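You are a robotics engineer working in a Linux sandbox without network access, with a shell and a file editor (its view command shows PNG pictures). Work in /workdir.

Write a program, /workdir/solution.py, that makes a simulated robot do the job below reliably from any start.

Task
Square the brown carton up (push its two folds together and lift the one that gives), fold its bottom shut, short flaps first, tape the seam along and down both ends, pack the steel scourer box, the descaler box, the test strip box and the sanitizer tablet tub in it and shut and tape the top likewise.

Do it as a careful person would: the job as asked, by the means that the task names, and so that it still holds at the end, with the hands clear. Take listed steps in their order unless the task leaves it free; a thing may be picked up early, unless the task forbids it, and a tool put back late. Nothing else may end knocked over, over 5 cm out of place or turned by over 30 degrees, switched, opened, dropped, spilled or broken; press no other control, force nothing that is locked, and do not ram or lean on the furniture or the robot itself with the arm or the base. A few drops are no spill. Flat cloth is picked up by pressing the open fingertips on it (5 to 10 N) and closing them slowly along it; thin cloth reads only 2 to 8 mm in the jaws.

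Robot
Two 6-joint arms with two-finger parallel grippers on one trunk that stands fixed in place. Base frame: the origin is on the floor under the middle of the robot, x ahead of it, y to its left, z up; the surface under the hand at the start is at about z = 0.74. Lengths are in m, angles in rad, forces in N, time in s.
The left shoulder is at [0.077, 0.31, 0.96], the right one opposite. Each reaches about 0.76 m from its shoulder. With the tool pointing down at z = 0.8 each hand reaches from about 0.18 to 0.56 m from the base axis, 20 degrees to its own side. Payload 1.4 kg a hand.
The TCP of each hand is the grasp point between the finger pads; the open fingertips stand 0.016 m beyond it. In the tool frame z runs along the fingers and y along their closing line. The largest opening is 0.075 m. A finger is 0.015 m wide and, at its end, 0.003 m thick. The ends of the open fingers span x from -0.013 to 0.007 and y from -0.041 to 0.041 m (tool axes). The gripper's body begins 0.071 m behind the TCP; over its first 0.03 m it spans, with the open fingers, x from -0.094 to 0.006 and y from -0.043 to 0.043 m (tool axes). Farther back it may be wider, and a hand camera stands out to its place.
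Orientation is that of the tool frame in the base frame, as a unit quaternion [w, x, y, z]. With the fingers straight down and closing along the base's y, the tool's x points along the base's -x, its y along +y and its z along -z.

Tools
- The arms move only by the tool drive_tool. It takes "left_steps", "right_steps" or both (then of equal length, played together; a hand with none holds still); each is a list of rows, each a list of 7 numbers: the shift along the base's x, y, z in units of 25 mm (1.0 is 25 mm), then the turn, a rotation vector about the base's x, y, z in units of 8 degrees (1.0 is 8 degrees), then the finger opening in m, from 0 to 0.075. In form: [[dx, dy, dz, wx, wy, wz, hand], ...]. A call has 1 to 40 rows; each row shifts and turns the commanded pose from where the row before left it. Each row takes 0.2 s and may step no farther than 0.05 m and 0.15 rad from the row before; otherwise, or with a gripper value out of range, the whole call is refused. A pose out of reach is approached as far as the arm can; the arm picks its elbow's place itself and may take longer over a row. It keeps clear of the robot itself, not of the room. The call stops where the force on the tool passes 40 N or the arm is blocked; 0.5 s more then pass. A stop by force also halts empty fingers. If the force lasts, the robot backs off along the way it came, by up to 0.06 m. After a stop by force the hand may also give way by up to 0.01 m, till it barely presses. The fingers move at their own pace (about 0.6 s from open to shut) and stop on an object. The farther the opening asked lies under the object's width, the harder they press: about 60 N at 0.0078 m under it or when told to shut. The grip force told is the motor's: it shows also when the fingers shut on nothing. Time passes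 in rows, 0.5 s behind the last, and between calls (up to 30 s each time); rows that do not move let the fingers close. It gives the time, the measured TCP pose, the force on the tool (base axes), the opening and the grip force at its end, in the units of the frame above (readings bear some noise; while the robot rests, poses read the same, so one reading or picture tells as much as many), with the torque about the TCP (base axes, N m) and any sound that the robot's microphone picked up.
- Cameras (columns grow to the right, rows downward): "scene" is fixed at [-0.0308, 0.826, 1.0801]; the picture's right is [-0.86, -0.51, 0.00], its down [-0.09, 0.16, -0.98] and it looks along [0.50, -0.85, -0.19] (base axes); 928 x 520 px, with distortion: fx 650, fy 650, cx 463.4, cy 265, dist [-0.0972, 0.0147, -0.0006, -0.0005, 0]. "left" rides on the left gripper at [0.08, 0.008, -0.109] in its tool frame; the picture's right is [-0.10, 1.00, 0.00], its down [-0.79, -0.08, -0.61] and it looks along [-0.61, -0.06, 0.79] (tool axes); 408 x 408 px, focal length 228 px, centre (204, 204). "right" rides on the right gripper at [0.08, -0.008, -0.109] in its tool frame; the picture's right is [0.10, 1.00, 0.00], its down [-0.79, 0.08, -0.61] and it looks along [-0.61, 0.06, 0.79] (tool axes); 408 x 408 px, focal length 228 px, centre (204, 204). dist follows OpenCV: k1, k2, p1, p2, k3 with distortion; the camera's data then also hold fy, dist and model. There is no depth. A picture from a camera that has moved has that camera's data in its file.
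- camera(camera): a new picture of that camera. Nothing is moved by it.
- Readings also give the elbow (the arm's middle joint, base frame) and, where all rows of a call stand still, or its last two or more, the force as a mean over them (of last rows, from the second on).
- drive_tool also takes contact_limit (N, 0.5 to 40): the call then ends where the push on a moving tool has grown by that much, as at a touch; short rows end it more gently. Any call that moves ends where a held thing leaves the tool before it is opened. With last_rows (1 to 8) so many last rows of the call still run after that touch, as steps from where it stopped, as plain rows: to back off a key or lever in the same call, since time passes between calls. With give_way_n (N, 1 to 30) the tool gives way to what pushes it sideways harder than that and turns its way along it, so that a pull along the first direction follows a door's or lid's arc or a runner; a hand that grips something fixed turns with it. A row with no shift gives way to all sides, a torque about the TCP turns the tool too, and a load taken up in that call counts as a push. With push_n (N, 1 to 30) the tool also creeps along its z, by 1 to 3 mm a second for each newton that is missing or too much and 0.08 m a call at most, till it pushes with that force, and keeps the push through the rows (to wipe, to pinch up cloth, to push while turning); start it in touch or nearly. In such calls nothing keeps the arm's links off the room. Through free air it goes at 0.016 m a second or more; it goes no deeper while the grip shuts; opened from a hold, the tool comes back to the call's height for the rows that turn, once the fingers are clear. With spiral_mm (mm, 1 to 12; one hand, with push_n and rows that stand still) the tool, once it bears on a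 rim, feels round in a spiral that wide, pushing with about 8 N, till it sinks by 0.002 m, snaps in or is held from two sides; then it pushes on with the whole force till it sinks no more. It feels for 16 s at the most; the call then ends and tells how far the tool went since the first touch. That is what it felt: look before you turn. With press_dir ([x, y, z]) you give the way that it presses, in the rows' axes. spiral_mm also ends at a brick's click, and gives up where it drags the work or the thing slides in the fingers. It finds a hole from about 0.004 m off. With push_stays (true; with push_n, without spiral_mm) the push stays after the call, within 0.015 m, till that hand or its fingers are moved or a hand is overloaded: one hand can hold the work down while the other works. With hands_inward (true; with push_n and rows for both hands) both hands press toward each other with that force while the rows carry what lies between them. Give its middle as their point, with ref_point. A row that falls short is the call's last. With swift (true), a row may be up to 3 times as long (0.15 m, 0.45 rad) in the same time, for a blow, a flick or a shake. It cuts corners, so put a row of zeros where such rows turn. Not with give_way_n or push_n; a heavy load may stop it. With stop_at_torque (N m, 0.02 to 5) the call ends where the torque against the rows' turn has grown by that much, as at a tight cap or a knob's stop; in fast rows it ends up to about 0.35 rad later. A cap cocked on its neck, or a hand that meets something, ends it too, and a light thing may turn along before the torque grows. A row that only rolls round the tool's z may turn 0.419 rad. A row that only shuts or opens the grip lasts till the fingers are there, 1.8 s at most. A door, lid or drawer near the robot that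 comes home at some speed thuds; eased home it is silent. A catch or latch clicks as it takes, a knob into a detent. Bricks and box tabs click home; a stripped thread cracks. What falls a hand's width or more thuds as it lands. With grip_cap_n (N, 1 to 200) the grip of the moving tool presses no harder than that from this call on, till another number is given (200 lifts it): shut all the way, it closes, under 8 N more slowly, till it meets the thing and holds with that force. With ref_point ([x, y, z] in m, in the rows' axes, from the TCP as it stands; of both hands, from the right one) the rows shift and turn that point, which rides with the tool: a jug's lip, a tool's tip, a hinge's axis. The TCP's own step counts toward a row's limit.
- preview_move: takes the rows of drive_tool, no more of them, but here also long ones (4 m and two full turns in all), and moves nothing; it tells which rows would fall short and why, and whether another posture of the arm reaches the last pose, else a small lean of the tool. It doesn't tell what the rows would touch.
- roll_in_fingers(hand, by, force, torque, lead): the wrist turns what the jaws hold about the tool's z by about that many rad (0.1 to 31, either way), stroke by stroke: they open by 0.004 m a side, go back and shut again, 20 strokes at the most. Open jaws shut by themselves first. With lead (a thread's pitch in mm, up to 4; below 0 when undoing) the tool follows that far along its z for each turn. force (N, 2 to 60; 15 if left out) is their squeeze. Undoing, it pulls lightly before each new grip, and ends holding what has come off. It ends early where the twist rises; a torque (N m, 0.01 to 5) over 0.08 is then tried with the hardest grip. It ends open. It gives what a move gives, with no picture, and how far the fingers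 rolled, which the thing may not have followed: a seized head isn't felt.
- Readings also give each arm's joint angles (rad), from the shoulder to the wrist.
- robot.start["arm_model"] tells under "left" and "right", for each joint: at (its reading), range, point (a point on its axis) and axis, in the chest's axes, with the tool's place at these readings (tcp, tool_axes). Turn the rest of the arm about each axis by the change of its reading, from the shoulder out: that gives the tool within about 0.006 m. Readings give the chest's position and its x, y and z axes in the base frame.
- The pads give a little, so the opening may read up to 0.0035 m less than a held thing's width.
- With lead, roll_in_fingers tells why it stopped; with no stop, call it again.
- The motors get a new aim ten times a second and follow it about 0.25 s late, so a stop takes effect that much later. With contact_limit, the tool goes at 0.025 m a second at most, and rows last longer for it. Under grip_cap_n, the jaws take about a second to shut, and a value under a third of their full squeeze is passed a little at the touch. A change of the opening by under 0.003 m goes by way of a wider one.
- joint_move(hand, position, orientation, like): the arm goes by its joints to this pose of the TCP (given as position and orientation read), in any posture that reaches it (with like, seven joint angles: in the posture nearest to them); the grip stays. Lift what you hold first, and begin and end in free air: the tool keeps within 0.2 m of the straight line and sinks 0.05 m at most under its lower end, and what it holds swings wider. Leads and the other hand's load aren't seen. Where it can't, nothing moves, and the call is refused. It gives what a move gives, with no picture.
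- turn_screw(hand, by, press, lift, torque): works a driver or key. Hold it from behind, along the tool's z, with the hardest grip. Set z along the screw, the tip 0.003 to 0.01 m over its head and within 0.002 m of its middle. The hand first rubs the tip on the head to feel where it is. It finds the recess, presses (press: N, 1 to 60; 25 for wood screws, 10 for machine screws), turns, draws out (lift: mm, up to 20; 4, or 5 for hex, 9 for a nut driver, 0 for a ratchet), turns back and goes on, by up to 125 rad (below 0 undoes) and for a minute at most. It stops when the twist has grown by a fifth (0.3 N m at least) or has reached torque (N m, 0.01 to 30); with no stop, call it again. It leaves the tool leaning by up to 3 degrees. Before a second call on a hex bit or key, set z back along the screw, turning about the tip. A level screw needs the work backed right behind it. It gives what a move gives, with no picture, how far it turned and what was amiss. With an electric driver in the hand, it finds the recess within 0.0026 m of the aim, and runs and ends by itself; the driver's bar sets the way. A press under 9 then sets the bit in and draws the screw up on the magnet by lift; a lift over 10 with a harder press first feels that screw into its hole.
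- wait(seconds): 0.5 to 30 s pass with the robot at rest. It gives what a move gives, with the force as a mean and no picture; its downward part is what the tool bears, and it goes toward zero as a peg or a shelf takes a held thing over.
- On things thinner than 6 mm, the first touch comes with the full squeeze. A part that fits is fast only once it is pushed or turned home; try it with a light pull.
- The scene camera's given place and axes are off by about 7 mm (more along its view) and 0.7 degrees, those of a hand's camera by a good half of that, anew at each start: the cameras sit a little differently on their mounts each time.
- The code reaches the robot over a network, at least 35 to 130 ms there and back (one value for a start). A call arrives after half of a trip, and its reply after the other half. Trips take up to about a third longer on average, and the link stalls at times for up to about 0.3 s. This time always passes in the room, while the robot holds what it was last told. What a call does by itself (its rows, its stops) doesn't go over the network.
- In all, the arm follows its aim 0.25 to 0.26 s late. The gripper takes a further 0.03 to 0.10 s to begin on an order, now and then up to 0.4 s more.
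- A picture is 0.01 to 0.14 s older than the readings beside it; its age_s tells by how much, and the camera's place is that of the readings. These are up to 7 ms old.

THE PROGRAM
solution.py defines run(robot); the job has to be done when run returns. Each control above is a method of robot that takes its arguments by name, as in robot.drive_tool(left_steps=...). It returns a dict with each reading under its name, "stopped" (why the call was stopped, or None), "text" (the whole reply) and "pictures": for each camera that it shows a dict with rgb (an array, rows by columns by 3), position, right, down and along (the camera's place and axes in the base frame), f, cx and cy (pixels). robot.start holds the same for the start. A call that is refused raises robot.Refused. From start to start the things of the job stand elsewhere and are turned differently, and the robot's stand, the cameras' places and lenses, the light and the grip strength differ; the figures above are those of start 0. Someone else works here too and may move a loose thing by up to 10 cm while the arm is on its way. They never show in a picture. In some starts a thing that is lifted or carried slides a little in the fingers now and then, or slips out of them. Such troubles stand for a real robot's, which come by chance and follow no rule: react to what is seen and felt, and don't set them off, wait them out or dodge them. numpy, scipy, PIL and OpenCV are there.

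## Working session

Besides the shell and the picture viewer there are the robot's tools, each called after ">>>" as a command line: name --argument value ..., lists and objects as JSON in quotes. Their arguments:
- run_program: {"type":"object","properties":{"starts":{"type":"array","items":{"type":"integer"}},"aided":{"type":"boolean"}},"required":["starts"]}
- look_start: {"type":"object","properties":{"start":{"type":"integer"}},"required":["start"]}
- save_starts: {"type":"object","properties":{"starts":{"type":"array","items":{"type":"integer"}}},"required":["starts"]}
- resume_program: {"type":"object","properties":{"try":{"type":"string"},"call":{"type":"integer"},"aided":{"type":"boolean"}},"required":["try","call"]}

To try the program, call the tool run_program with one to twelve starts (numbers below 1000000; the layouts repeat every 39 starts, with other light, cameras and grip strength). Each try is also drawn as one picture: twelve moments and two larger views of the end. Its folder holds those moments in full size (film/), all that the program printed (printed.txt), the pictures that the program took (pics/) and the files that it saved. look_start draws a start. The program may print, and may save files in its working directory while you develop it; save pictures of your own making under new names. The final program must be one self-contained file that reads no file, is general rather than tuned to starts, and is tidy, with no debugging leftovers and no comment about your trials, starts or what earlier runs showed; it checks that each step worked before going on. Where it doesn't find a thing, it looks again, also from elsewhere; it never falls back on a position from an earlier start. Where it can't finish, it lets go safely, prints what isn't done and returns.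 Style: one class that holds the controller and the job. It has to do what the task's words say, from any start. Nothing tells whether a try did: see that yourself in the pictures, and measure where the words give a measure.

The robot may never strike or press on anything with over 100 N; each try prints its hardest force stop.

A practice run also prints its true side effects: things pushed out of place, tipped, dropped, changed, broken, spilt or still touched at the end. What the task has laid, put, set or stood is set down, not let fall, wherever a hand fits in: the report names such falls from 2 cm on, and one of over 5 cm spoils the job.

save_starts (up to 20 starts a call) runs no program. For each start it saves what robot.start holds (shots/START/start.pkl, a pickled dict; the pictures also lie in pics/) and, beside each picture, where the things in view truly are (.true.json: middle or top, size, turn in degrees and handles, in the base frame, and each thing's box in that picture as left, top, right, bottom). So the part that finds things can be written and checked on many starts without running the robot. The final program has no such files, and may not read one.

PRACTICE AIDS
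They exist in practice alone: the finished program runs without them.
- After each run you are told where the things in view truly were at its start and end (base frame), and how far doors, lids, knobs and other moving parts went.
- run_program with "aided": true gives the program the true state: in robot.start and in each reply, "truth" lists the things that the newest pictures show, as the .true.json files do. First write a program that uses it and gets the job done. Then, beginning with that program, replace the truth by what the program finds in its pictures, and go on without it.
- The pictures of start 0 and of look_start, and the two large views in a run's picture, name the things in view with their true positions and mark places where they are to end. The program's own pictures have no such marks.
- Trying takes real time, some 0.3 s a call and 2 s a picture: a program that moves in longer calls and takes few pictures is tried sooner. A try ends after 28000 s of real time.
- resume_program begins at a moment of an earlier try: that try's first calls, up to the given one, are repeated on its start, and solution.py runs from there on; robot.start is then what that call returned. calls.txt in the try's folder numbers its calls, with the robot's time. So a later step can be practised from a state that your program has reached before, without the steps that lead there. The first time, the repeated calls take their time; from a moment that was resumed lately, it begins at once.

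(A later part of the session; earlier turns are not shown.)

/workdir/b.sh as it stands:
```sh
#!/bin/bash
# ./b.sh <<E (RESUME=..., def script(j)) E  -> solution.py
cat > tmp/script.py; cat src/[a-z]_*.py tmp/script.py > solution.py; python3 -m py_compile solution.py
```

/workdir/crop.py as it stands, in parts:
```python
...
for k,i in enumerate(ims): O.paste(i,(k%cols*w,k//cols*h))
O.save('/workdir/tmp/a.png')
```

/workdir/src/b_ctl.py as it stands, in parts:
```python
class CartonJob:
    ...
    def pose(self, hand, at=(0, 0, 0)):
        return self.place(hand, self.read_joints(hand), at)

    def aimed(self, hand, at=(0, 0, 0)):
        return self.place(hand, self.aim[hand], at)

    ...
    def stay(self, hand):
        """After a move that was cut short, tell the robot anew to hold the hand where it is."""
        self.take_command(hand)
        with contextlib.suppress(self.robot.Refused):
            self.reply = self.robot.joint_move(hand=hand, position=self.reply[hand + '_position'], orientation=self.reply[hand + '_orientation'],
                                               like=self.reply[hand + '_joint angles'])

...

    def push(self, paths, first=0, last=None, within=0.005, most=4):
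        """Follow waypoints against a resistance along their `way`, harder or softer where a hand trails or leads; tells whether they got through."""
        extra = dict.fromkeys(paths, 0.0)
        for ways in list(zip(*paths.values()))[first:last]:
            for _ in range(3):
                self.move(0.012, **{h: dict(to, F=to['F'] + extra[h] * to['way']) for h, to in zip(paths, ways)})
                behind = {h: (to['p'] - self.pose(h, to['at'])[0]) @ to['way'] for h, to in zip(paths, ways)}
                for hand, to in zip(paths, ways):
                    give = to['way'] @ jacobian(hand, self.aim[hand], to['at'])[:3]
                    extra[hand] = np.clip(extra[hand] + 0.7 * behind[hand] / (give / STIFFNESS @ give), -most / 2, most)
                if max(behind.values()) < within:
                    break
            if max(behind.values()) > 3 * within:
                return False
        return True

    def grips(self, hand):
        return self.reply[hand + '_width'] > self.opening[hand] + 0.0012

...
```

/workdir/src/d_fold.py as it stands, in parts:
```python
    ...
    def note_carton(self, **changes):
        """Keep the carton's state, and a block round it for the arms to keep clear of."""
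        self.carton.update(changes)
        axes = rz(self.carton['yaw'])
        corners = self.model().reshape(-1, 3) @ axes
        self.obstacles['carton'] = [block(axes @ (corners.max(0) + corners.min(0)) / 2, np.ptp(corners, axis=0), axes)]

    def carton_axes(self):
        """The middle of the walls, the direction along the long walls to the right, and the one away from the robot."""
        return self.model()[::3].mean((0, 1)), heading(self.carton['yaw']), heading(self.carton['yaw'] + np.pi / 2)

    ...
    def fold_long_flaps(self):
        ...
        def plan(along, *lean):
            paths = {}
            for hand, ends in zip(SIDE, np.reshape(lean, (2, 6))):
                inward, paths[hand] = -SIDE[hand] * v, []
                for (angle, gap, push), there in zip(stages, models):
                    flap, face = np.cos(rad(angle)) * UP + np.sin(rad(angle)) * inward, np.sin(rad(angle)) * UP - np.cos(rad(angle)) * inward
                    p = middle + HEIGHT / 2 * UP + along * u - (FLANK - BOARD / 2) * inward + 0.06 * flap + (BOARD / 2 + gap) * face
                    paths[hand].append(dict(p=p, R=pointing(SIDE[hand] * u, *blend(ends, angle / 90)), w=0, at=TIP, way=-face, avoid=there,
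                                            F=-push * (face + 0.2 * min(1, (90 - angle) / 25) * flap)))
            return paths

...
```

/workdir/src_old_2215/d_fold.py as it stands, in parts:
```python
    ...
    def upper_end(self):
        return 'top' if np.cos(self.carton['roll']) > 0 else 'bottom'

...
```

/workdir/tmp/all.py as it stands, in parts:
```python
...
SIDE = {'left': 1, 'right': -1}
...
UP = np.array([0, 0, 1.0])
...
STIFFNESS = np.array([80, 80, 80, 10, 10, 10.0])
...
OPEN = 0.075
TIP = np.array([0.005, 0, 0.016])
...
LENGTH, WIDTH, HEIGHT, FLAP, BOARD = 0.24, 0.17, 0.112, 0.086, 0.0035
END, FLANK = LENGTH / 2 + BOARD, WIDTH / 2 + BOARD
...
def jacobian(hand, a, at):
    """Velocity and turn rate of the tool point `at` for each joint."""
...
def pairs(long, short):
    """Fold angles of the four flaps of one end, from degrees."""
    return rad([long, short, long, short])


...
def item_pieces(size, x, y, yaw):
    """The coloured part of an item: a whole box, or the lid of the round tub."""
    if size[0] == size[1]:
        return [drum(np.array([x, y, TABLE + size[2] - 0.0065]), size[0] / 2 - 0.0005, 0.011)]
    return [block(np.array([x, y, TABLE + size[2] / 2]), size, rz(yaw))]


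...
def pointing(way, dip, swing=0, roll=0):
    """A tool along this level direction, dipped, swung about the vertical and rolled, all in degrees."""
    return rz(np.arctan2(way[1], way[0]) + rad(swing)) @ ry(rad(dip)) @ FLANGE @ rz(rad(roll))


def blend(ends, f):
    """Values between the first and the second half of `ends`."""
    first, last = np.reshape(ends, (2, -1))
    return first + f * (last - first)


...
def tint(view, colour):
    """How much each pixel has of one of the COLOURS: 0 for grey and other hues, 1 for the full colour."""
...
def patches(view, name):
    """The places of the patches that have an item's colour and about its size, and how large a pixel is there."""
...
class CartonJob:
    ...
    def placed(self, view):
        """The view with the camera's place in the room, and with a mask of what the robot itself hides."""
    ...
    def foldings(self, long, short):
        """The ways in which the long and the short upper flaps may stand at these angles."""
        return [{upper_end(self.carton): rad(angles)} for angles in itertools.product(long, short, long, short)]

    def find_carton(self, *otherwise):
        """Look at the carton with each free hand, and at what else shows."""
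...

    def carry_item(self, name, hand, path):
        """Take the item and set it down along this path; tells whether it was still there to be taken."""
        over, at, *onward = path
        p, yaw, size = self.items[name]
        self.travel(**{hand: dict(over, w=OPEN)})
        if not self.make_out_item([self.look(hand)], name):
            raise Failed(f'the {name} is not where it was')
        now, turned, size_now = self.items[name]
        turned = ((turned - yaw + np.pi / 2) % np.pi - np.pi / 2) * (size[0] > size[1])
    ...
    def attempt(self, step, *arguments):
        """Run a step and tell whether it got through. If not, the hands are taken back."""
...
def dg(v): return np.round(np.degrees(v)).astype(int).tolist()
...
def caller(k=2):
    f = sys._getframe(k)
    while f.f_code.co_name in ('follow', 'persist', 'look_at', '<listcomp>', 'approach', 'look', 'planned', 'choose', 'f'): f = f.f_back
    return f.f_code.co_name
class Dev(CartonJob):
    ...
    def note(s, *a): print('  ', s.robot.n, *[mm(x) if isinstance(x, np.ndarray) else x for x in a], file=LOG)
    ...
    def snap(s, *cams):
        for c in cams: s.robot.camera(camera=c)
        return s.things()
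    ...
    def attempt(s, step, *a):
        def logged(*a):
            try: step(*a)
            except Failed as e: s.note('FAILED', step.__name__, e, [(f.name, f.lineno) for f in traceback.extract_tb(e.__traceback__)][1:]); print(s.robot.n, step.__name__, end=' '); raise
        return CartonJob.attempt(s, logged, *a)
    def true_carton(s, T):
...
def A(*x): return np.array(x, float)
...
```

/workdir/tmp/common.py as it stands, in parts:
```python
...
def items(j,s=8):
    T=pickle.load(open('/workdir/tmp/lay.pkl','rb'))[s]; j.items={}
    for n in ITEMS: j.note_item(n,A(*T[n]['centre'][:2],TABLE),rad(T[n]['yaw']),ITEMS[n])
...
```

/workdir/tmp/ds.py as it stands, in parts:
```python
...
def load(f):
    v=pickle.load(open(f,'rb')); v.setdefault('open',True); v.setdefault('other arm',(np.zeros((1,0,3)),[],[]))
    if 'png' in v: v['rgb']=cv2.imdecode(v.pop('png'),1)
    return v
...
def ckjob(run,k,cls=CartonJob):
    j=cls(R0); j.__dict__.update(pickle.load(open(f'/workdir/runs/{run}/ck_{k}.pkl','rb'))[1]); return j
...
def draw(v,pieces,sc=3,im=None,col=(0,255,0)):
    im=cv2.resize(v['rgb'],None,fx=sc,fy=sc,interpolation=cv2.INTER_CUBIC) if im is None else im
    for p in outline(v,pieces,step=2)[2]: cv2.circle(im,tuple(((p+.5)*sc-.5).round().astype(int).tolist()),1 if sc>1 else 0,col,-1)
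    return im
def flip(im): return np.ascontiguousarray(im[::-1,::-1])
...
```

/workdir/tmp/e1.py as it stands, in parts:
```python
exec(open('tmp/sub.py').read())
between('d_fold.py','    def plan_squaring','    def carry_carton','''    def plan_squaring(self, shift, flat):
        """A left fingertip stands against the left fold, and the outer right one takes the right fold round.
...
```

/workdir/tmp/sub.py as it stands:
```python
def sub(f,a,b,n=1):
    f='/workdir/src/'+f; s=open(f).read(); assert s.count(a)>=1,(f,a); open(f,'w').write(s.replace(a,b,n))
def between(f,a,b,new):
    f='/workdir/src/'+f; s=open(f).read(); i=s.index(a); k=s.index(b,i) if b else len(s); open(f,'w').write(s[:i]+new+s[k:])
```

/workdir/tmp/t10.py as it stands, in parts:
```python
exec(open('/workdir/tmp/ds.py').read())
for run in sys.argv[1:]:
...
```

```bash
cd /workdir && for s in 0 22 15 27 3 6 7 20 10 23 1; do echo "#### $s"; awk '/== 4|== 8/{p=1;n=0} /== 5|== 9/{p=0} p&&/plan fold_long/{n++} p&&n==1' runs/074_start$s/log.txt | grep -E 'plan fold_long|push|FAILED fold_long| carton True' | awk '/plan fold/{c=0; $1=$2=$3=""; printf "%s", $0; next} /carton True/{c++; if(c==1){sub(/.*\] \[/,"["); print " ->", $0}; next} {$1=$2=""; printf " || %s", substr($0,1,95)}' | sed -E 's/\| [0-9.]+ [0-9.]+s//; s/-?0\.[01], //g; s/  +/ /g'; done | cut -c1-260
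```

```text
#### 0
 -0.0297 13 -31.9 15.8 43 -9.68 -28.4 46.7 -59.7 5.31 44.7 -33.4 -15.7 || True 12 calls l [5, 2, 3] [-4.2] r [-4, 0, -3] [-6.5] -> [51, 90, 51, 90] moved [5, 4] 0
 -0.0287 18.7 -33.7 19.5 43.1 -25.8 -9.98 47.1 -56.4 1.5 44.1 -27.1 -31.4 || True 12 calls l [-6, 8, -5] [-7.7] r [-9, -2, -4] [-4.8] -> [54, 90, 52, 90] moved [1, 1] 0
#### 22
 -0.0419 9.59 -38.2 23.9 44 -18.6 -21.5 44.9 -60 -0.201 45.5 -32.2 -17.6 || True 10 calls l [1, 4, -3] [-4.2] r [-2, -2, -1] [-4.8] -> [51, 90, 54, 90] moved [5, 4] -1
 -0.0228 19.8 -32.2 9.46 47.9 -20.9 -22.6 45 -56.8 -4.54 47.5 -30.5 -21.8 || True 12 calls l [14, 12, -6] [-8.1] r [-5, -1, -1] [-3.5] -> [54, 91, 50, 90] moved [1, 0] 0
#### 15
 -0.0414 12.8 -19.4 -87.9 39 -20.7 44.7 47.5 -62.8 10.8 41.8 -22.4 -35.3 || True 16 calls l [12, 3, 9] [-5.1] r [-30, -13, -30] [-3.5] -> [18, 90, 46, 90] moved [49, 20] 2
 -0.0309 15.4 -33.1 17.8 46.4 -19.8 -22.1 45.5 -56.4 -4.86 45.8 -31.1 -20 || True 12 calls l [-9, 7, -5] [-5.6] r [-7, -3, -4] [-3.9] -> [55, 90, 53, 90] moved [1, 1] 0
#### 27
 -0.026 18.3 -33.7 17.5 42.6 -16.9 -20.7 44.5 -60 -1.23 45.4 -30 -27.5 || True 10 calls l [1, 2, 0] [-4.4] r [-3, -4, -1] [-4.9] -> [51, 90, 53, 90] moved [5, 3] 0
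 -0.0222 25 -33.4 6.55 46.6 -21.6 -26.9 44.3 -57.8 -5.21 46.1 -31.4 -23.5 || True 10 calls l [1, 8, -5] [-6.0] r [-9, -4, -5] [-3.5] -> [54, 90, 53, 90] moved [-1, 0] 0
#### 3
 -0.0268 13.9 -22.6 -24.8 38.2 -25.6 33.7 42 -61.4 6.34 40.3 -37.1 31 || True 10 calls l [-2, 1, -4] [-4.9] r [-3, 1, 0] [-5.2] -> [51, 90, 54, 90] moved [8, 3] 0
 -0.0254 19.1 -32.8 13.9 44.9 -22.4 -17.7 45.1 -57.1 -3.65 44.9 -30.7 -20.6 || fold_long_flaps a move was stopped (stopped in row 3 (left hand): the arm was blocked (hand o -> [25, 90, 53, 90] moved [2, 1] -1
#### 6
 -0.0244 15.3 -24.3 -19.4 41 -25.4 31.5 44 -61 4.35 42.9 -37.9 41 || True 11 calls l [-3, 2, -3] [-4.0] r [-1, 0, 1] [-5.5] -> [49, 90, 53, 90] moved [4, 4] 0
 -0.0236 18.4 -33.6 18.6 46.4 -22.2 -19.8 45.1 -54.9 -6.98 46.4 -30.2 -22.2 || True 12 calls l [49, 18, -9] [-9.0] r [-5, -3, -5] [-6.6] -> [23, 90, 51, 90] moved [-30, -6] 6
#### 7
 -0.0359 9.89 -35.7 19.3 40.6 -22.3 -4.79 46.8 -61 17.5 42 -30.5 -20 || True 12 calls l [-1, 3, -1] [-4.1] r [-6, -1, -3] [-6.9] -> [51, 90, 55, 90] moved [5, 3] 0
 -0.0233 20.2 -33 13.9 45.3 -24.6 -11.7 45.3 -56.9 -4.13 45.7 -26.6 -31.8 || fold_long_flaps a move was stopped (stopped in row 3 (left hand): the arm was blocked (hand o -> [21, 90, 42, 90] moved [7, 3] -1
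#### 20
 -0.0171 8.78 -34.9 17.8 41.2 -24.6 29.2 44.9 -60 0.389 39.6 -33.2 36.7 || True 11 calls l [-3, 1, -3] [-6.3] r [-5, 0, -1] [-5.6] -> [49, 90, 53, 90] moved [5, 2] 0
 -0.0243 17.6 -33.6 19 42.2 -26.7 -9.07 45.8 -55.2 -4.73 42.7 -32.1 -14.9 || True 18 calls l [50, 29, -22] [-9.5] r [-12, -3, -4] [-3.6] -> [20, 90, 51, 90] moved [-28, -7] 5
#### 10
 -0.0254 16.2 -21.5 -29.1 38.4 -22.2 17.7 44.8 -58.4 -1.3 40.9 -44.5 39.4 || True 10 calls l [2, 1, 1] [-3.5] r [-5, 0, -3] [-6.2] -> [53, 90, 54, 90] moved [7, 3] 0
#### 23
 -0.0321 31.1 -8.6 -61.8 33.4 -27.5 -10.8 44.6 -61.4 3.7 39.3 -36.1 -1.79 || True 15 calls l [10, 7, -7] [-9.5] r [-4, -2, -5] [-3.5] -> [44, 90, 20, 90] moved [-47, -14] 2
#### 1
 -0.0421 12 -23.8 -120 45.2 -5.92 -20.8 45 -60 -0.205 48.3 -29.3 -19 || True 10 calls l [-7, 13, -29] [-3.8] r [-10, -7, -13] [-3.5] -> [43, 90, -2, 90] moved [-62, -25] 17
```

```bash
cd /workdir && cp -r src src_old_0345 && grep -E '^ +368 ' runs/074_start7/log.txt | cut -c1-150; sed -n '366,369p' runs/074_start7/calls.txt; python3 - <<'E'
import pickle
T,c,_=pickle.load(open('/workdir/runs/074_start7/true_0368.pkl','rb'))
for n,t in T.items():
    if n.startswith('bc'): print(n,t['centre'],t.get('size'),t.get('now'))
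E
exec 2>&1; python3 - <<'E'
exec(open('/workdir/tmp/sub.py').read())
between('b_ctl.py','    def push(self','    def grips(',
'''    def push(self, paths, first=0, last=None, within=0.005, most=5):
        """Follow waypoints against a resistance along their `way`, harder or softer where a hand trails or leads; tells whether they got through.

        No hand goes on while one trails: it would slide along what it pushes.
        """
        extra = dict.fromkeys(paths, 0.0)
        for ways in list(zip(*paths.values()))[first:last]:
            for _ in range(6):
                self.move(0.012, **{h: dict(to, F=to['F'] + extra[h] * to['way']) for h, to in zip(paths, ways)})
                behind = {h: (to['p'] - self.pose(h, to['at'])[0]) @ to['way'] for h, to in zip(paths, ways)}
                for hand, to in zip(paths, ways):
                    give = to['way'] @ jacobian(hand, self.aim[hand], to['at'])[:3]
                    change = 0.7 * behind[hand] / (give / STIFFNESS @ give)
                    extra[hand] = np.clip(extra[hand] + (max(change, 1) if behind[hand] > within else change), -2, most)
                if max(behind.values()) < within:
                    break
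            if max(behind.values()) > 3 * within:
                return False
        return True

''')
sub('d_fold.py',"""inward + 0.06 * flap + (BOARD / 2 + gap) * face
                    paths[hand].append(dict(p=p, R=pointing(SIDE[hand] * u, *blend(ends, angle / 90)), w=0, at=TIP, way=-face, avoid=there,
                                            F=-push * (face + 0.2 * min(1, (90 - angle) / 25) * flap)))""",
"""inward + (BOARD / 2 + gap) * face
                    paths[hand].append(dict(p=p + np.interp(angle, [30, 75], [0.068, 0.06]) * flap, R=pointing(SIDE[hand] * u, *blend(ends, angle / 90)),
                                            w=0, at=TIP, way=-face, F=-push * face, avoid=there))""")
E
cat > tmp/lf.py <<'E'
def watch(j):
    mv=j.move
    def move(*a,**k):
        mv(*a,**k)
        if caller() not in ('push','fold_long_flaps','settle'): return
        T=j.snap('scene'); c=j.true_carton(T); m,u,v=j.carton_axes(); end=upper_end(j.carton); out=[]
        sh=(A(c['x'],c['y'],0)-j.c0)@v if c else 0
        for h in SIDE:
            inward=-SIDE[h]*v; d=j.pose(h,TIP)[0]-(m+HEIGHT/2*UP-(FLANK-BOARD/2)*inward+sh*v); da=j.aimed(h,TIP)[0]-(m+HEIGHT/2*UP-(FLANK-BOARD/2)*inward)
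            out+=[h[0],'aim %.0f'%np.degrees(np.arctan2(da@inward,da[2])),'tip %.0f r %.0f u %.0f'%(np.degrees(np.arctan2(d@inward,d[2])),1e3*np.hypot(d@inward,d[2]),1e3*(d-da)@u),'F %.1f'%np.linalg.norm(j.wrench[h][:3]),'lead %.0f'%(1e3*np.linalg.norm(j.command[h][0]-j.reply[h+'_position']))]
        j.note(*out,'slid %.0f'%(sh*1e3),[T.get(f'bc {n} {end} flap',{}).get('now') for n in ('back','front','left','right')])
    j.move=move; c=j.true_carton(j.snap('scene')); j.c0=A(c['x'],c['y'],0)
E
(echo "RESUME=('074_start7',8)"; cat tmp/lf.py; cat <<'E'
def script(j):
    for h in SIDE: j.stay(h); j.opening[h]=OPEN
    j.note_carton(top=pairs(0,90)); j.find_carton(); watch(j)
    j.attempt(j.fold_long_flaps); j.find_carton(*j.foldings([5, 28, 52], [90]))
E
) | ./b.sh
```

```text
   368 carton True 0 0.91 1.3s at [395, -198] [-73, -360, 88] [0, 90, 0, 90] moved [-1, 0] 0
   368    true: err [2, 0] [0, 0] z -1 {'back b': 90, 'front b': 90, 'left b': 90, 'left top': 91, 'left wall': 88, 'right b': 90, 'right top': 97}
   368 plan fold_long_flaps -0.0233 20.2 -33 13.9 45.3 -24.6 -11.7 45.3 -56.9 -4.13 45.7 -26.6 -31.8 | 0.05 1.7s 
366 842.2 s camera
367 842.4 s camera
368 843.9 s camera
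369 851.4 s drive_tool
bc [0.311, -0.226, 0.797] [0.24, 0.111, 0.004] None
bc front top flap [0.311, -0.226, 0.896] None 0.3
bc right top flap [0.372, -0.122, 0.844] None 97.0
bc back top flap [0.476, -0.17, 0.896] None -0.6
bc left top flap [0.414, -0.274, 0.849] None 90.7
bc right wall [0.358, -0.082, 0.797] None 87.7
bc left wall [0.428, -0.315, 0.797] None 87.7
bc back wall [0.475, -0.17, 0.797] None 92.3
bc front bottom flap [0.352, -0.214, 0.742] None 90.2
bc right bottom flap [0.372, -0.123, 0.746] None 89.9
bc left bottom flap [0.414, -0.274, 0.746] None 89.9
bc back bottom flap [0.434, -0.183, 0.742] None 90.0
```

>>> resume_program --try "074_start7" --call 368 --aided true

```text
start 7: the program ran to its end; ended at 886 s after 39 calls; force stops 0; side effects: none; picture: runs/075_start7/film.png
truly, at the start (base frame, m): brown carton middle [0.444, -0.068, 0.742], turned -73.0 degrees; steel scourer box middle [0.309, 0.153, 0.762], turned 62.0 degrees; brown carton inside top [0.397, -0.083, 0.828], turned -73.0 degrees; descaler box middle [0.52, 0.12, 0.758], turned 162.0 degrees; test strip box middle [0.413, 0.133, 0.753], turned 142.0 degrees; sanitizer tablet tub middle [0.681, 0.059, 0.762], turned 50.0 degrees; brown carton left bottom flap middle [0.343, -0.063, 0.749], turned to 0.0 degrees (shut 90.0, open 0.0); brown carton front bottom flap middle [0.35, -0.098, 0.742], turned to 0.0 degrees (shut 90.0, open 0.0); brown carton left wall middle [0.434, -0.035, 0.749], turned to 2.0 degrees (shut 90.0, open 0.0); brown carton back bottom flap middle [0.401, -0.26, 0.752], turned to 0.0 degrees (shut 90.0, open 0.0); brown carton back wall middle [0.495, -0.23, 0.752], turned to 178.0 degrees (shut 90.0, open 0.0); brown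 carton right bottom flap middle [0.415, -0.292, 0.745], turned to -0.0 degrees (shut 90.0, open 0.0); brown carton left top flap middle [0.524, -0.006, 0.749], turned to 0.0 degrees (shut 90.0, open 0.0); brown carton front top flap middle [0.538, -0.039, 0.742], turned to 0.0 degrees (shut 90.0, open 0.0); brown carton right wall middle [0.505, -0.264, 0.745], turned to 2.0 degrees (shut 90.0, open 0.0); blue tea towel middle [0.432, 0.352, 0.764], its own corners [[0.37, 0.448, 0.742], [0.388, 0.317, 0.741], [0.412, 0.25, 0.742], [0.568, 0.431, 0.742]], 27% lying open
truly, at the end (base frame, m): brown carton middle [0.312, -0.225, 0.797], turned 106.0 degrees; test strip box middle [0.386, -0.286, 0.76], turned -73.0 degrees; sanitizer tablet tub middle [0.364, -0.205, 0.806], turned -126.0 degrees; brown carton front top flap middle [0.342, -0.216, 0.882], turned to 47.7 degrees (shut 90.0, open 0.0); brown carton right top flap middle [0.374, -0.122, 0.844], turned to 96.8 degrees (shut 90.0, open 0.0); brown carton right wall middle [0.36, -0.081, 0.797], turned to 87.7 degrees (shut 90.0, open 0.0); brown carton left top flap middle [0.415, -0.274, 0.849], turned to 90.6 degrees (shut 90.0, open 0.0); brown carton back top flap middle [0.444, -0.18, 0.879], turned to 52.4 degrees (shut 90.0, open 0.0); brown carton left wall middle [0.428, -0.315, 0.797], turned to 87.7 degrees (shut 90.0, open 0.0); brown carton back wall middle [0.477, -0.171, 0.797], turned to 92.3 degrees (shut 90.0, open 0.0); brown carton front bottom flap middle [0.353, -0.213, 0.742], turned to 90.1 degrees (shut 90.0, open 0.0); brown carton left bottom flap middle [0.415, -0.274, 0.745], turned to 89.8 degrees (shut 90.0, open 0.0); blue tea towel middle [0.432, 0.352, 0.764], its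 own corners [[0.37, 0.448, 0.742], [0.388, 0.317, 0.741], [0.412, 0.25, 0.742], [0.568, 0.431, 0.742]], 27% lying open; red tape gun middle [0.385, -0.574, 0.769], turned 41.0 degrees
truly, parts that move: brown carton left bottom flap turns from 90 (shut) to 0 (open) degrees: 0 at the start, 0 to 167.6 on the way, 89.8 at the end; brown carton front bottom flap turns from 90 (shut) to 0 (open) degrees: 0 at the start, -1.5 to 90.5 on the way, 90.1 at the end; brown carton left wall turns from 90 (shut) to 0 (open) degrees: 2 at the start, 2 to 135 on the way, 87.7 at the end; brown carton back bottom flap turns from 90 (shut) to 0 (open) degrees: 0 at the start, -13.1 to 90.5 on the way, 90 at the end; brown carton back wall turns from 90 (shut) to 0 (open) degrees: 178 at the start, 45 to 178 on the way, 92.3 at the end; brown carton right bottom flap turns from 90 (shut) to 0 (open) degrees: -0 at the start, -0 to 156 on the way, 89.9 at the end; brown carton left top flap turns from 90 (shut) to 0 (open) degrees: 0 at the start, 0 to 150.1 on the way, 90.6 at the end; brown carton front top flap turns from 90 (shut) to 0 (open) degrees: 0 at the start, -3.5 to 83 on the way, 47.7 at the end
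done 399
```

```bash
cd /workdir; cut -c1-200 runs/075*/log.txt
```

```text
   366 carton True 0 0.89 0.4s at [394, -199] [-73, -360, 88] [0, 90, 0, 90] moved [-1, 0] 0
   366    true: err [1, -1] [0, 0] z -1 {'back b': 90, 'front b': 90, 'left b': 90, 'left top': 91, 'left wall': 88, 'right top': 97}
   367 plan fold_long_flaps -0.0233 24.9 -24.1 -10.3 48 -17.5 -24 45.3 -56.9 -4.11 47.9 -30 -23.7 | 0.05 1.1s 
   370 l aim -1 tip -2 r 62 u -2 F 0.0 lead 16 r aim -1 tip -7 r 63 u 1 F 0.0 lead 15 slid -0 [0.9, 1.6, 90.6, 96.9]
   370 fold_long_flaps 1 2 l [-1, 2, -6] r [-6, -3, -6]
   372 l aim -1 tip -2 r 69 u -1 F 0.0 lead 15 r aim -1 tip -5 r 66 u -2 F 0.0 lead 19 slid 0 [1.0, 3.3, 90.6, 96.9]
   374 l aim -1 tip -1 r 71 u 0 F 0.0 lead 14 r aim -1 tip -4 r 67 u -0 F 0.0 lead 22 slid 1 [1.0, 3.8, 90.6, 96.9]
   376 l aim 9 tip 12 r 67 u 1 F 5.0 lead 39 r aim 9 tip 8 r 68 u -0 F 5.0 lead 37 slid 1 [11.2, 12.7, 90.6, 96.9]
   378 l aim 19 tip 15 r 67 u 0 F 5.3 lead 48 r aim 19 tip 18 r 67 u 1 F 5.3 lead 32 slid 1 [14.0, 20.7, 90.6, 96.9]
   380 l aim 29 tip 25 r 67 u -0 F 5.7 lead 51 r aim 29 tip 28 r 67 u 2 F 5.1 lead 25 slid 1 [24.8, 28.3, 90.6, 96.8]
   382 l aim 29 tip 29 r 67 u -1 F 6.7 lead 54 r aim 29 tip 28 r 67 u 1 F 5.0 lead 24 slid 1 [27.3, 28.4, 90.6, 96.8]
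   384 l aim 38 tip 42 r 69 u -2 F 6.8 lead 52 r aim 38 tip 38 r 67 u 2 F 4.7 lead 16 slid 1 [41.7, 37.5, 90.6, 96.8]
   386 l aim 48 tip 52 r 71 u -5 F 6.5 lead 54 r aim 48 tip 47 r 67 u 2 F 4.5 lead 10 slid 1 [51.6, 46.6, 90.6, 96.8]
   388 l aim 60 tip 71 r 67 u -6 F 6.3 lead 48 r aim 60 tip 60 r 67 u 2 F 4.8 lead 8 slid 1 [69.0, 58.3, 90.6, 96.8]
   390 l aim 73 tip 80 r 66 u -6 F 5.3 lead 44 r aim 73 tip 72 r 67 u 2 F 4.8 lead 16 slid 1 [77.6, 69.3, 90.6, 96.8]
   392 l aim 87 tip 92 r 67 u -6 F 4.6 lead 38 r aim 87 tip 86 r 67 u 2 F 5.5 lead 28 slid 1 [90.3, 82.8, 90.6, 96.8]
   392 push True 18 calls l [-7, 4, -5] [-0.1, -0.0, -4.6] r [8, 1, 2] [0.1, 0.0, -5.5]
   395 l aim 20 tip 20 r 75 u 1 F 0.0 lead 11 r aim 20 tip 20 r 72 u 1 F 0.0 lead 6 slid 1 [52.4, 47.7, 90.6, 96.8]
   395 fold_long_flaps 10 None l [2, -1, 1] r [0, -1, -1]
   399 carton True 0 0.86 2.7s at [397, -198] [-74, -360, 87] [54, 90, 49, 90] moved [2, 1] 0
   399    true: err [2, 0] [0, 0] z -1 {'back top': 52, 'front b': 90, 'front top': 48, 'left b': 90, 'left top': 91, 'left wall': 88, 'right top': 97}
```

```bash
cd /workdir
echo "## 4"; awk '/== 2/,0' runs/074_start4/log.txt | grep -v -E 'item|plan look' | head -42 | cut -c1-165; echo "## 23"; grep -E '^==|true: err| carton (True|False)|carry_carton' runs/074_start23/log.txt | awk '/== 6/,/== 9/' | grep -v 'carry_carton [0-9]* [0-9N]* l' | cut -c1-120 | head -30
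```

```text
## 4
== 2 squaring the carton up
   40 plan plan_squaring -0.0122 -0.03 -10 -3.5 -25 -0.0212 17.1 -39.8 15.9 -6.74 -0.2 14.6 | 1.68 6.7s l things [1, 5] 1.7; r things [1, 15] 0.5
   40 plan plan_squaring -0.0126 -0.03 -10 -0.849 -25 -0.0212 17.1 -39.8 16 -6.87 -0.14 14.7 | 0.98 7.1s l things [1, 5] 1.0; l platform [1, 37] 0.7
   42 square_up 1 2 l [1, -3, 4] r [-2, -1, -1]
   49 found [0, 1, 6] [3, -2, 2] h [756, -3]
   50 press_open 3 8 l [36, -60, 32] r [-27, 78, -5]
   51 press_open 8 11 l [23, -39, 17] r [-21, 56, -6]
   51 span [-103]
   52 press_open 0 None l [19, -30, 12] r [-19, 42, 1]
   61 found [10, -16, 3] [-11, 39, 2] h [754, 0]
   70 found [10, -16, 3] [-12, 39, 0] h [752, 0]
   79 found [10, -14, 3] [-15, 40, -6] h [750, -4]
   88 found [9, -15, 3] [-15, 41, -7] h [748, -3]
   89 FAILED square_up the fold does not give [('square_up', 1197), ('press_open', 1186)]
   98 carton True 0 0.92 1.6s at [339, -190] [-77, -90, 2] [1, 2, 1, 1] moved [-11, 41] -3
   98 plan plan_squaring 0.0182 -0.03 -10 12 -25 -2.72 13.2 -38.6 0 5 0 5 | 2.85 6.6s l things [2, 3] 2.9; l platform [1, 37] 0.6
   98 plan plan_squaring 0.0215 -0.0299 -10 15.8 -25 -0.0277 17.5 -39.9 0 5 0 5 | 2.70 7.0s l things [2, 3] 2.7; l platform [1, 37] 0.9
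   98 plan plan_squaring 0.0114 -0.0299 -10 10.6 -25 -0.0277 17.5 -39.9 8.17e-20 5 1.45e-13 5 | 1.99 5.9s l things [2, 5] 2.0; l platform [1, 37] 0.9
   98 plan plan_squaring 0.0076 -0.0299 -10 10.5 -25 -0.0284 17.5 -39.9 -9.69e-10 5 -4.8e-18 5 | 1.26 7.6s l things [2, 5] 1.3; l platform [1, 37] 1.1
   98 FAILED square_up there is no room for the fingers at the folds [('square_up', 1193), ('plan_squaring', 1149)]
   106 carton True 0 0.88 1.4s at [339, -190] [-77, -90, 1] [1, 3, 1, 1] moved [1, 0] 0
   106    true: err [0, -1] [0, -1] z 1 {}
   106 plan plan_squaring 0.0185 -0.03 -10 11.9 -25 -2.93 12.8 -38.6 0 5 0 5 | 2.86 7.2s l things [2, 3] 2.9; l platform [1, 37] 0.6
   106 plan plan_squaring 0.0218 -0.0299 -10 15.7 -25 -0.0283 17.5 -39.9 0 5 0 5 | 2.70 9.5s l things [2, 3] 2.7; l platform [1, 37] 0.9
   106 plan plan_squaring 0.0118 -0.0299 -10 10.5 -25 -0.0283 17.5 -39.9 5.69e-20 5 9.78e-14 5 | 2.00 6.7s l things [2, 5] 2.0; l platform [1, 37] 0.9
   106 plan plan_squaring 0.00807 -0.0299 -10 10.6 -25 -0.0287 17.5 -39.9 -4.51e-15 5 -9.86e-32 5 | 1.28 5.6s l things [2, 5] 1.3; l platform [1, 37] 1.1
   106 FAILED square_up there is no room for the fingers at the folds [('square_up', 1193), ('plan_squaring', 1149)]
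   114 carton True 0 0.87 1.6s at [338, -192] [-77, -90, 1] [1, 3, 1, 1] moved [-1, -1] 0
   114    true: err [-1, -3] [0, -1] z 1 {}
   114 plan plan_squaring 0.0184 -0.03 -10 12.2 -25 -2.3 13.8 -38.6 0 5 0 5 | 2.84 10.0s l things [2, 3] 2.8; l platform [1, 37] 0.7
   114 plan plan_squaring 0.022 -0.0299 -10 16.1 -25 -0.0275 17.6 -39.9 0 5 0 5 | 2.68 17.1s l things [2, 3] 2.7; l platform [1, 37] 0.9
   114 plan plan_squaring 0.0114 -0.0299 -10 10.6 -25 -0.0277 17.6 -39.9 0 5 0 5 | 1.99 5.8s l things [2, 5] 2.0; l platform [1, 37] 0.9
   114 plan plan_squaring 0.0182 -0.0299 9.98 11.1 -25 -0.0281 17.6 -39.9 2.19e-34 5 8.8e-31 5 | 1.04 6.7s l platform [1, 37] 1.0; l things [2, 5] 0.8
   114 FAILED square_up there is no room for the fingers at the folds [('square_up', 1193), ('plan_squaring', 1149)]
   122 carton True 0 0.88 1.2s at [338, -191] [-77, -90, 1] [1, 3, 1, 1] moved [0, 0] 0
   122    true: err [-1, -2] [0, -1] z 1 {}
Traceback (most recent call last):
  File "solution.py", line 2030, in run
    try: script(j); print('done', j.robot.n)
         ~~~~~~^^^
  File "solution.py", line 2033, in script
    def script(j): j.chain(0,None)
## 23
== 6 standing it upright
   389 plan carry_carton 31 50.3 29.8 -46.5 15.3 30.3 -43.5 14.1 | 0.03 0.5s 
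   395 carry_carton 12 None l [-1, -3, 0] r [2, -1, -1]
   399 carton True 0 0.85 1.0s at [447, -186] [-73, -270, 90] [90, 90, 88, 90] moved [-1, -3] 1
   399    true: err [2, 10] [1, 0] z 0 {'back b': 90, 'front b': 91, 'front top': 7, 'left b': 99, 'left wall': 90, 'rig
   411 carton True 0 0.9 0.8s at [389, -192] [-73, -360, 89] [-1, 1, 8, 1] moved [-1, 8] 2
   411    true: err [0, 9] [0, 0] z -1 {'back b': 90, 'front b': 91, 'front top': 6, 'left b': 97, 'left wall': 90, 'rig
== 7 packing it
   434 carton True 0 0.9 0.5s at [390, -193] [-73, -360, 90] [-1, 1, 7, 1] moved [1, -1] 0
   434    true: err [0, 8] [0, 0] z -1 {'back b': 90, 'front top': 6, 'left b': 94, 'left wall': 90}
   467 carton True 0 0.9 0.4s at [390, -193] [-73, -360, 89] [-1, 1, 6, 1] moved [0, 0] 0
   467    true: err [0, 8] [0, 0] z -1 {'front top': 5, 'left wall': 90}
   487 carton True 0 0.89 0.4s at [390, -194] [-73, -360, 89] [-1, 0, 6, 1] moved [-1, -2] 0
   487    true: err [0, 7] [0, 0] z -1 {'front top': 5, 'left wall': 90}
   522 carton True 0 0.91 0.4s at [391, -193] [-73, -360, 89] [-1, 1, 6, 1] moved [1, 1] 0
   522    true: err [1, 8] [0, 0] z -1 {'front top': 5, 'left b': 90, 'left wall': 90}
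== 8 folding its top shut
   537 carton True 0 0.93 1.6s at [429, -218] [-69, -360, 89] [-1, 2, 7, 2] moved [38, -25] 4
   537    true: err [2, 8] [0, 0] z -1 {'back b': 90, 'front top': 5, 'left b': 90, 'left wall': 90, 'right b': 90}
   550 carton True 0 0.93 1.7s at [474, -241] [-63, -360, 89] [-1, 2, 8, 3] moved [45, -23] 6
   550    true: err [2, 8] [0, -1] z -1 {'front b': 90, 'front top': 5, 'left wall': 90}
   563 carton True 0 0.94 1.4s at [515, -261] [-59, -360, 89] [-1, 3, 7, 3] moved [41, -20] 4
   563    true: err [3, 8] [1, 0] z -1 {'front b': 90, 'front top': 5, 'left wall': 90, 'right b': 90}
   570 carton True 0 0.91 1.8s at [515, -263] [-59, -360, 89] [-1, 3, 7, 2] moved [0, -2] 0
   570    true: err [4, 6] [1, 0] z -1 {'front b': 90, 'front top': 5, 'left wall': 90, 'right b': 90}
   577 carton True 0 0.92 1.6s at [514, -264] [-59, -360, 89] [-1, 2, 6, 1] moved [-1, -1] 0
   577    true: err [3, 6] [1, 0] z -1 {'front b': 90, 'front top': 5, 'left wall': 90, 'right b': 90}
   584 carton True 0 0.92 1.7s at [515, -262] [-59, -360, 89] [-1, 3, 6, 1] moved [1, 2] 0
   584    true: err [4, 7] [1, 0] z -1 {'front b': 90, 'front top': 5, 'left wall': 90, 'right b': 90}
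```

```bash
cd /workdir && echo "## 10"; awk '/== 7/,0' runs/074_start10/log.txt | grep -E 'item|FAILED|plan plan' | head -14 | cut -c1-170; ls runs/074_start10/view_029* runs/074_start10/view_030*; python3 - <<'E'
exec(open('/workdir/tmp/ds.py').read())
j=ckjob('074_start10',7); ims=[]
for f in sorted(glob.glob('/workdir/runs/074_start10/view_0[23]*.pkl')):
    v=load(f)
    if v['tag']=='carry_item' and 295<v['n']<302:
        j.errors=v['errors']; v=j.placed(v); j.items=dict(v['items']); j.gun=v['gunpose']; n='descaler box'; p,yaw,size=j.items[n]
        print(v['n'],v['hand'],p,dg(yaw),v['truth'].get(n),list(patches(v,n)))
        ims+= [draw(v,item_pieces(size,*p[:2],yaw),2), cv2.resize(np.uint8(np.dstack([tint(v,n)*200]*2+[v['hidden']*120])),None,fx=2,fy=2)]
cv2.imwrite('/workdir/tmp/a.png',cv2.resize(np.hstack(ims)[...,::-1],None,fx=.6,fy=.6))
E
```

```text
## 10
   263 item descaler True find_items [655, 44] 54  moved [0, 2] err [2, 9] 0
   263 item test str True find_items [391, 60] 65  moved [7, -4] err [2, 4] 0
   263 item sanitize True find_items [537, 13] 0  moved [-1, 4] err [3, 8] 85
   265 item steel sc True find_items [282, 82] 138  moved [6, -9] err [2, 8] 0
   266 plan plan_carry 9.55 0.259 -5.3 4.5 8.22 18 5.82 | 0.38 0.1s 
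   266 plan plan_carry 6.93 0.363 6.13e-19 -3.52e-18 8.11 18 1.67 | 0.29 0.1s 
   268 item steel sc True carry_item [275, 77] 138  moved [-6, -6] err [-5, 3] 0
   288 plan plan_carry 43 0.0204 -4.06 -1.14 | 0.15 0.1s 
   292 item descaler True find_items [621, 45] 56  moved [6, 2] err [-1, 7] 1
   293 plan plan_carry 37.3 -0.0932 -10.1 -7.9 | 0.28 0.1s 
   297 item descaler True find_items [604, 78] 57  moved [4, -2] err [0, 7] 2
   298 plan plan_carry 35.3 0.5 -12 -8 -4.19 -12 | 0.79 0.3s l joints [0, 6] 0.8; l platform [3, 37] 0.3
   298 plan plan_carry -1.18 -0.254 12 -8 -3.48 -6.79 8 | 0.73 0.2s r things [5, 41] 0.7; r joints [2, 3] 0.2
   298 plan plan_carry -1.08 0.0462 4.32 5.51 -2.7 -6.58 4.19 | 0.73 0.2s r things [5, 41] 0.7; r platform [1, 10] 0.4
runs/074_start10/view_0292.pkl
runs/074_start10/view_0297.pkl
runs/074_start10/view_0300.pkl
runs/074_start10/view_0306.pkl
runs/074_start10/view_0307.pkl
300 left [0.6042 0.0777 0.74  ] 57 {'name': 'descaler box', 'centre': [0.604, 0.071, 0.758], 'size': [0.09, 0.05, 0.036], 'yaw': -125.0, 'tilt': 0, 'foot_top_z': [0.74, 0.776]} [(array([0.6009, 0.0635, 0.7652]), np.float64(0.0007338919907210428))]
```

View /workdir/tmp/a.png

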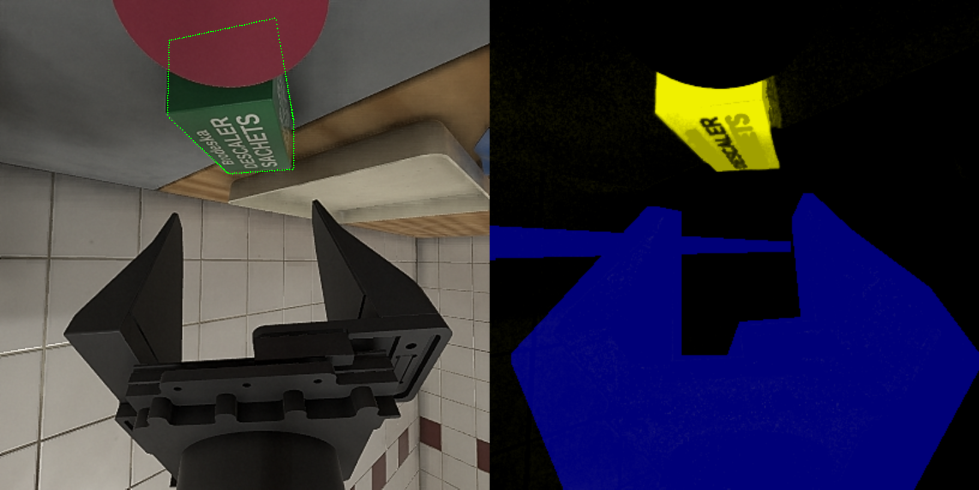

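```bash
cd /workdir && awk '/== 8/,0' runs/074_start23/log.txt | grep -E 'plan fold|>>|fold_short' | head -8| cut -c1-200; grep -h 'plan fold_short' runs/074_start{0,3,6,7,15,20,22,27,23}/log.txt | cut -c29-150; grep -E 'inside' runs/074_start23/log.txt | cut -c1-200;  grep -h inside runs/074_start{0,3,6,7,15,20,22,27}/log.txt | grep 'unpacked \[\]' | cut -c1-200; grep -E 'FAILED|>>' runs/074_start23/log.txt | cut -c1-150 | head; python3 - <<'E'
exec(open('/workdir/tmp/ds.py').read())
ims=[]
for f in sorted(glob.glob('/workdir/runs/074_start23/view_05*.pkl')):
    v=load(f)
    if 515<v['n']<540: ims.append(flip(v['rgb'])); print(v['n'],v['tag'],end='; ')
cv2.imwrite('/workdir/tmp/a.png',np.hstack(ims[-3:])[...,::-1])
E
```

```text
   524 plan fold_short_flaps 14.3 -0.177 -0.649 70.2 5.3 4.22 27.7 -38.2 -2.31 70.3 -12.3 -11 | 0.14 0.6s 
  >> 526 stopped in row 15 (left hand): the force on the tool passed its limit at 40 N (the readings are from after the stop); the commanded pose is now the measured one
   528 FAILED fold_short_flaps a move was stopped (stopped in row 15 (left hand): the force on the tool passed its limit at 40 N (the readings are from after the stop); the commanded pose is now the m
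   537 plan fold_short_flaps 12.5 2.31 -4.94 70.5 -0.411 -2.82 34.1 -45.8 0.0278 69.8 -23.1 -15.8 | 0.12 1.3s 
  >> 539 stopped in row 17 (left hand): the force on the tool passed its limit at 40 N (the readings are from after the stop); the commanded pose is now the measured one
   541 FAILED fold_short_flaps a move was stopped (stopped in row 17 (left hand): the force on the tool passed its limit at 40 N (the readings are from after the stop); the commanded pose is now the m
   550 plan fold_short_flaps 21.3 -5.22 1.64 63.3 25.3 19.8 32.1 -52.6 1.93 75.9 -47.4 -10.2 | 0.70 6.7s l things [7, 4] 0.7; l joints [7, 6] 0.6
  >> 552 stopped in row 16 (left hand): the force on the tool passed its limit at 40 N (the readings are from after the stop); the commanded pose is now the measured one
23.1 -6.59 6.01 74.9 28.4 29.8 22.8 -64.6 23.3 77.1 -16.7 -12.2 | 0.23 2.1s 
 25.7 -1.26 2.85 71.1 -1.75 -2.39 36.9 -29.8 1.4 70.1 -18.6 -17.9 | 0.04 0.9s 
28 -0.156 -6.2 75.5 25.7 27.6 27.1 -53.2 10.9 78.8 -31.1 -14.4 | 0.14 1.1s 
 34.1 0.281 -0.738 72.7 1.04 -2.71 38.8 -26.7 2.2 74.7 -19.2 -1.63 | 0.02 1.2s 
28.1 -0.243 -1.69 77.5 9.49 11.6 23.9 -58.5 16.9 79.3 -28.4 -10.7 | 0.09 0.8s 
 34.1 0.314 -0.875 72.9 1.15 -3.23 35.9 -30.6 -1.34 74 -24.7 -2.56 | 0.03 1.0s 
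26.7 -4.97 13.4 77.3 11.2 18 26.1 -56.8 14.4 77.5 -23.3 -12.9 | 0.11 0.7s 
 31.5 0.119 -0.682 71.6 0.5 -3.54 38.1 -28.4 0.251 72.5 -20.1 -6.3 | 0.03 0.9s 
29.7 0.0226 -6.19 75.3 26.6 29.4 26.8 -52.7 15.3 78.4 -32.4 -16.3 | 0.13 0.7s 
 32.8 -0.0148 -0.914 71.3 -0.465 -2.58 39.5 -28.3 3.03 73.6 -18.2 -17.2 | 0.03 0.8s 
25.9 -0.609 -2.31 77.2 12.2 16.2 26.8 -51.5 6.62 79.4 -29.6 -10.8 | 0.09 2.3s 
 34 0.237 -0.713 72.5 0.948 -2.77 38.8 -25.2 5.56 74.7 -17.4 -2.15 | 0.02 0.9s 
19.6 -2.73 2.33 77.1 10.6 14.1 21.3 -60.8 28.4 77.8 -26.9 -14 | 0.13 0.8s 
 29.3 -0.385 -0.486 71.3 -1.47 -3.61 36.2 -32.4 -6.93 70.9 -23.9 -21.6 | 0.03 1.2s 
22.2 -0.984 -0.38 77.4 6.4 6.07 23 -65.2 30.7 77.5 -28.6 -18.1 | 0.12 0.7s 
 33.7 0.186 -0.315 71.8 0.715 -1.26 34.7 -35.6 -3.43 74.3 -29.8 -2.77 | 0.03 0.7s 
18.8 -7.48 -0.625 74.5 25.7 30.2 16.3 -77.2 47.6 76.4 -4.46 3.59 | 0.29 0.9s 
 14.3 -0.177 -0.649 70.2 5.3 4.22 27.7 -38.2 -2.31 70.3 -12.3 -11 | 0.14 0.6s 
 12.5 2.31 -4.94 70.5 -0.411 -2.82 34.1 -45.8 0.0278 69.8 -23.1 -15.8 | 0.12 1.3s 
 21.3 -5.22 1.64 63.3 25.3 19.8 32.1 -52.6 1.93 75.9 -47.4 -10.2 | 0.70 6.7s l things [7, 4] 0.7; l joints [7, 6] 0.6
 16.4 -22.7 -0.105 55.9 19.1 8.26 25.4 -63.7 17.1 89 -66 -52.3 | 1.67 6.9s l things [7, 4] 1.7; l joints [7, 6] 0.9
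 14.4 -21.5 2.52 55.7 18.1 9.03 24.6 -64.3 20.9 89.1 -65.4 -53.1 | 1.68 7.5s l things [7, 4] 1.7; l joints [7, 6] 0.9
 11.8 -6.75 2.85 55.8 17.3 9.29 25.2 -64 19.3 88.8 -66 -52.5 | 1.67 8.0s l things [7, 4] 1.7; l joints [7, 6] 0.9
   436 inside: unpacked ['desc', 'test', 'sani'] stee [8, 43] 36 1
   469 inside: unpacked ['test', 'sani'] stee [7, 44] 33 0 desc [3, -33] 29 0
   489 inside: unpacked ['sani'] stee [6, 45] 30 0 desc [2, -32] 25 0 test [88, -34] 20 0
   524 inside: unpacked [] stee [7, 44] 30 0 desc [2, -33] 25 0 test [88, -35] 20 0 sani [9, -33] 66 0
   357 inside: unpacked [] stee [7, 42] 30 0 desc [-2, -33] 25 0 test [87, -42] 20 0 sani [3, -35] 66 0
   364 inside: unpacked [] stee [4, 49] 30 0 desc [-3, -31] 25 0 test [82, -36] 20 0 sani [-2, -29] 66 0
   359 inside: unpacked [] stee [-5, 37] 30 0 desc [-7, -38] 25 0 test [79, -41] 20 0 sani [-1, -37] 66 0
   360 inside: unpacked [] stee [-1, 45] 30 0 desc [-3, -31] 25 0 test [82, -35] 20 0 sani [-2, -33] 66 0
   435 inside: unpacked [] stee [3, 41] 30 0 desc [-6, -31] 32 90 test [83, -37] 20 0 sani [0, -31] 80 0
   383 inside: unpacked [] stee [1, 43] 30 0 desc [-4, -33] 25 0 test [85, -36] 20 0 sani [0, -33] 66 0
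   394 inside: unpacked [] stee [-9, 44] 30 0 desc [-11, -32] 25 0 test [75, -38] 20 0 sani [-10, -33] 66 0
   354 inside: unpacked [] stee [-9, 52] 30 0 desc [-16, -24] 24 3 test [76, -31] 20 0 sani [2, -25] 64 3
  >> 526 stopped in row 15 (left hand): the force on the tool passed its limit at 40 N (the readings are from after the stop); the commanded pose is n
   528 FAILED fold_short_flaps a move was stopped (stopped in row 15 (left hand): the force on the tool passed its limit at 40 N (the readings are fro
  >> 539 stopped in row 17 (left hand): the force on the tool passed its limit at 40 N (the readings are from after the stop); the commanded pose is n
   541 FAILED fold_short_flaps a move was stopped (stopped in row 17 (left hand): the force on the tool passed its limit at 40 N (the readings are fro
  >> 552 stopped in row 16 (left hand): the force on the tool passed its limit at 40 N (the readings are from after the stop); the commanded pose is n
   554 FAILED fold_short_flaps a move was stopped (stopped in row 16 (left hand): the force on the tool passed its limit at 40 N (the readings are fro
   563 FAILED fold_short_flaps there is no room for the arms [('fold_short_flaps', 1319), ('planned', 784)]
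   570 FAILED fold_short_flaps there is no room for the arms [('fold_short_flaps', 1319), ('planned', 784)]
   577 FAILED fold_short_flaps there is no room for the arms [('fold_short_flaps', 1319), ('planned', 784)]
520 find_carton; 521 find_carton; 524 find_packed; 535 find_carton; 536 find_carton; 
```

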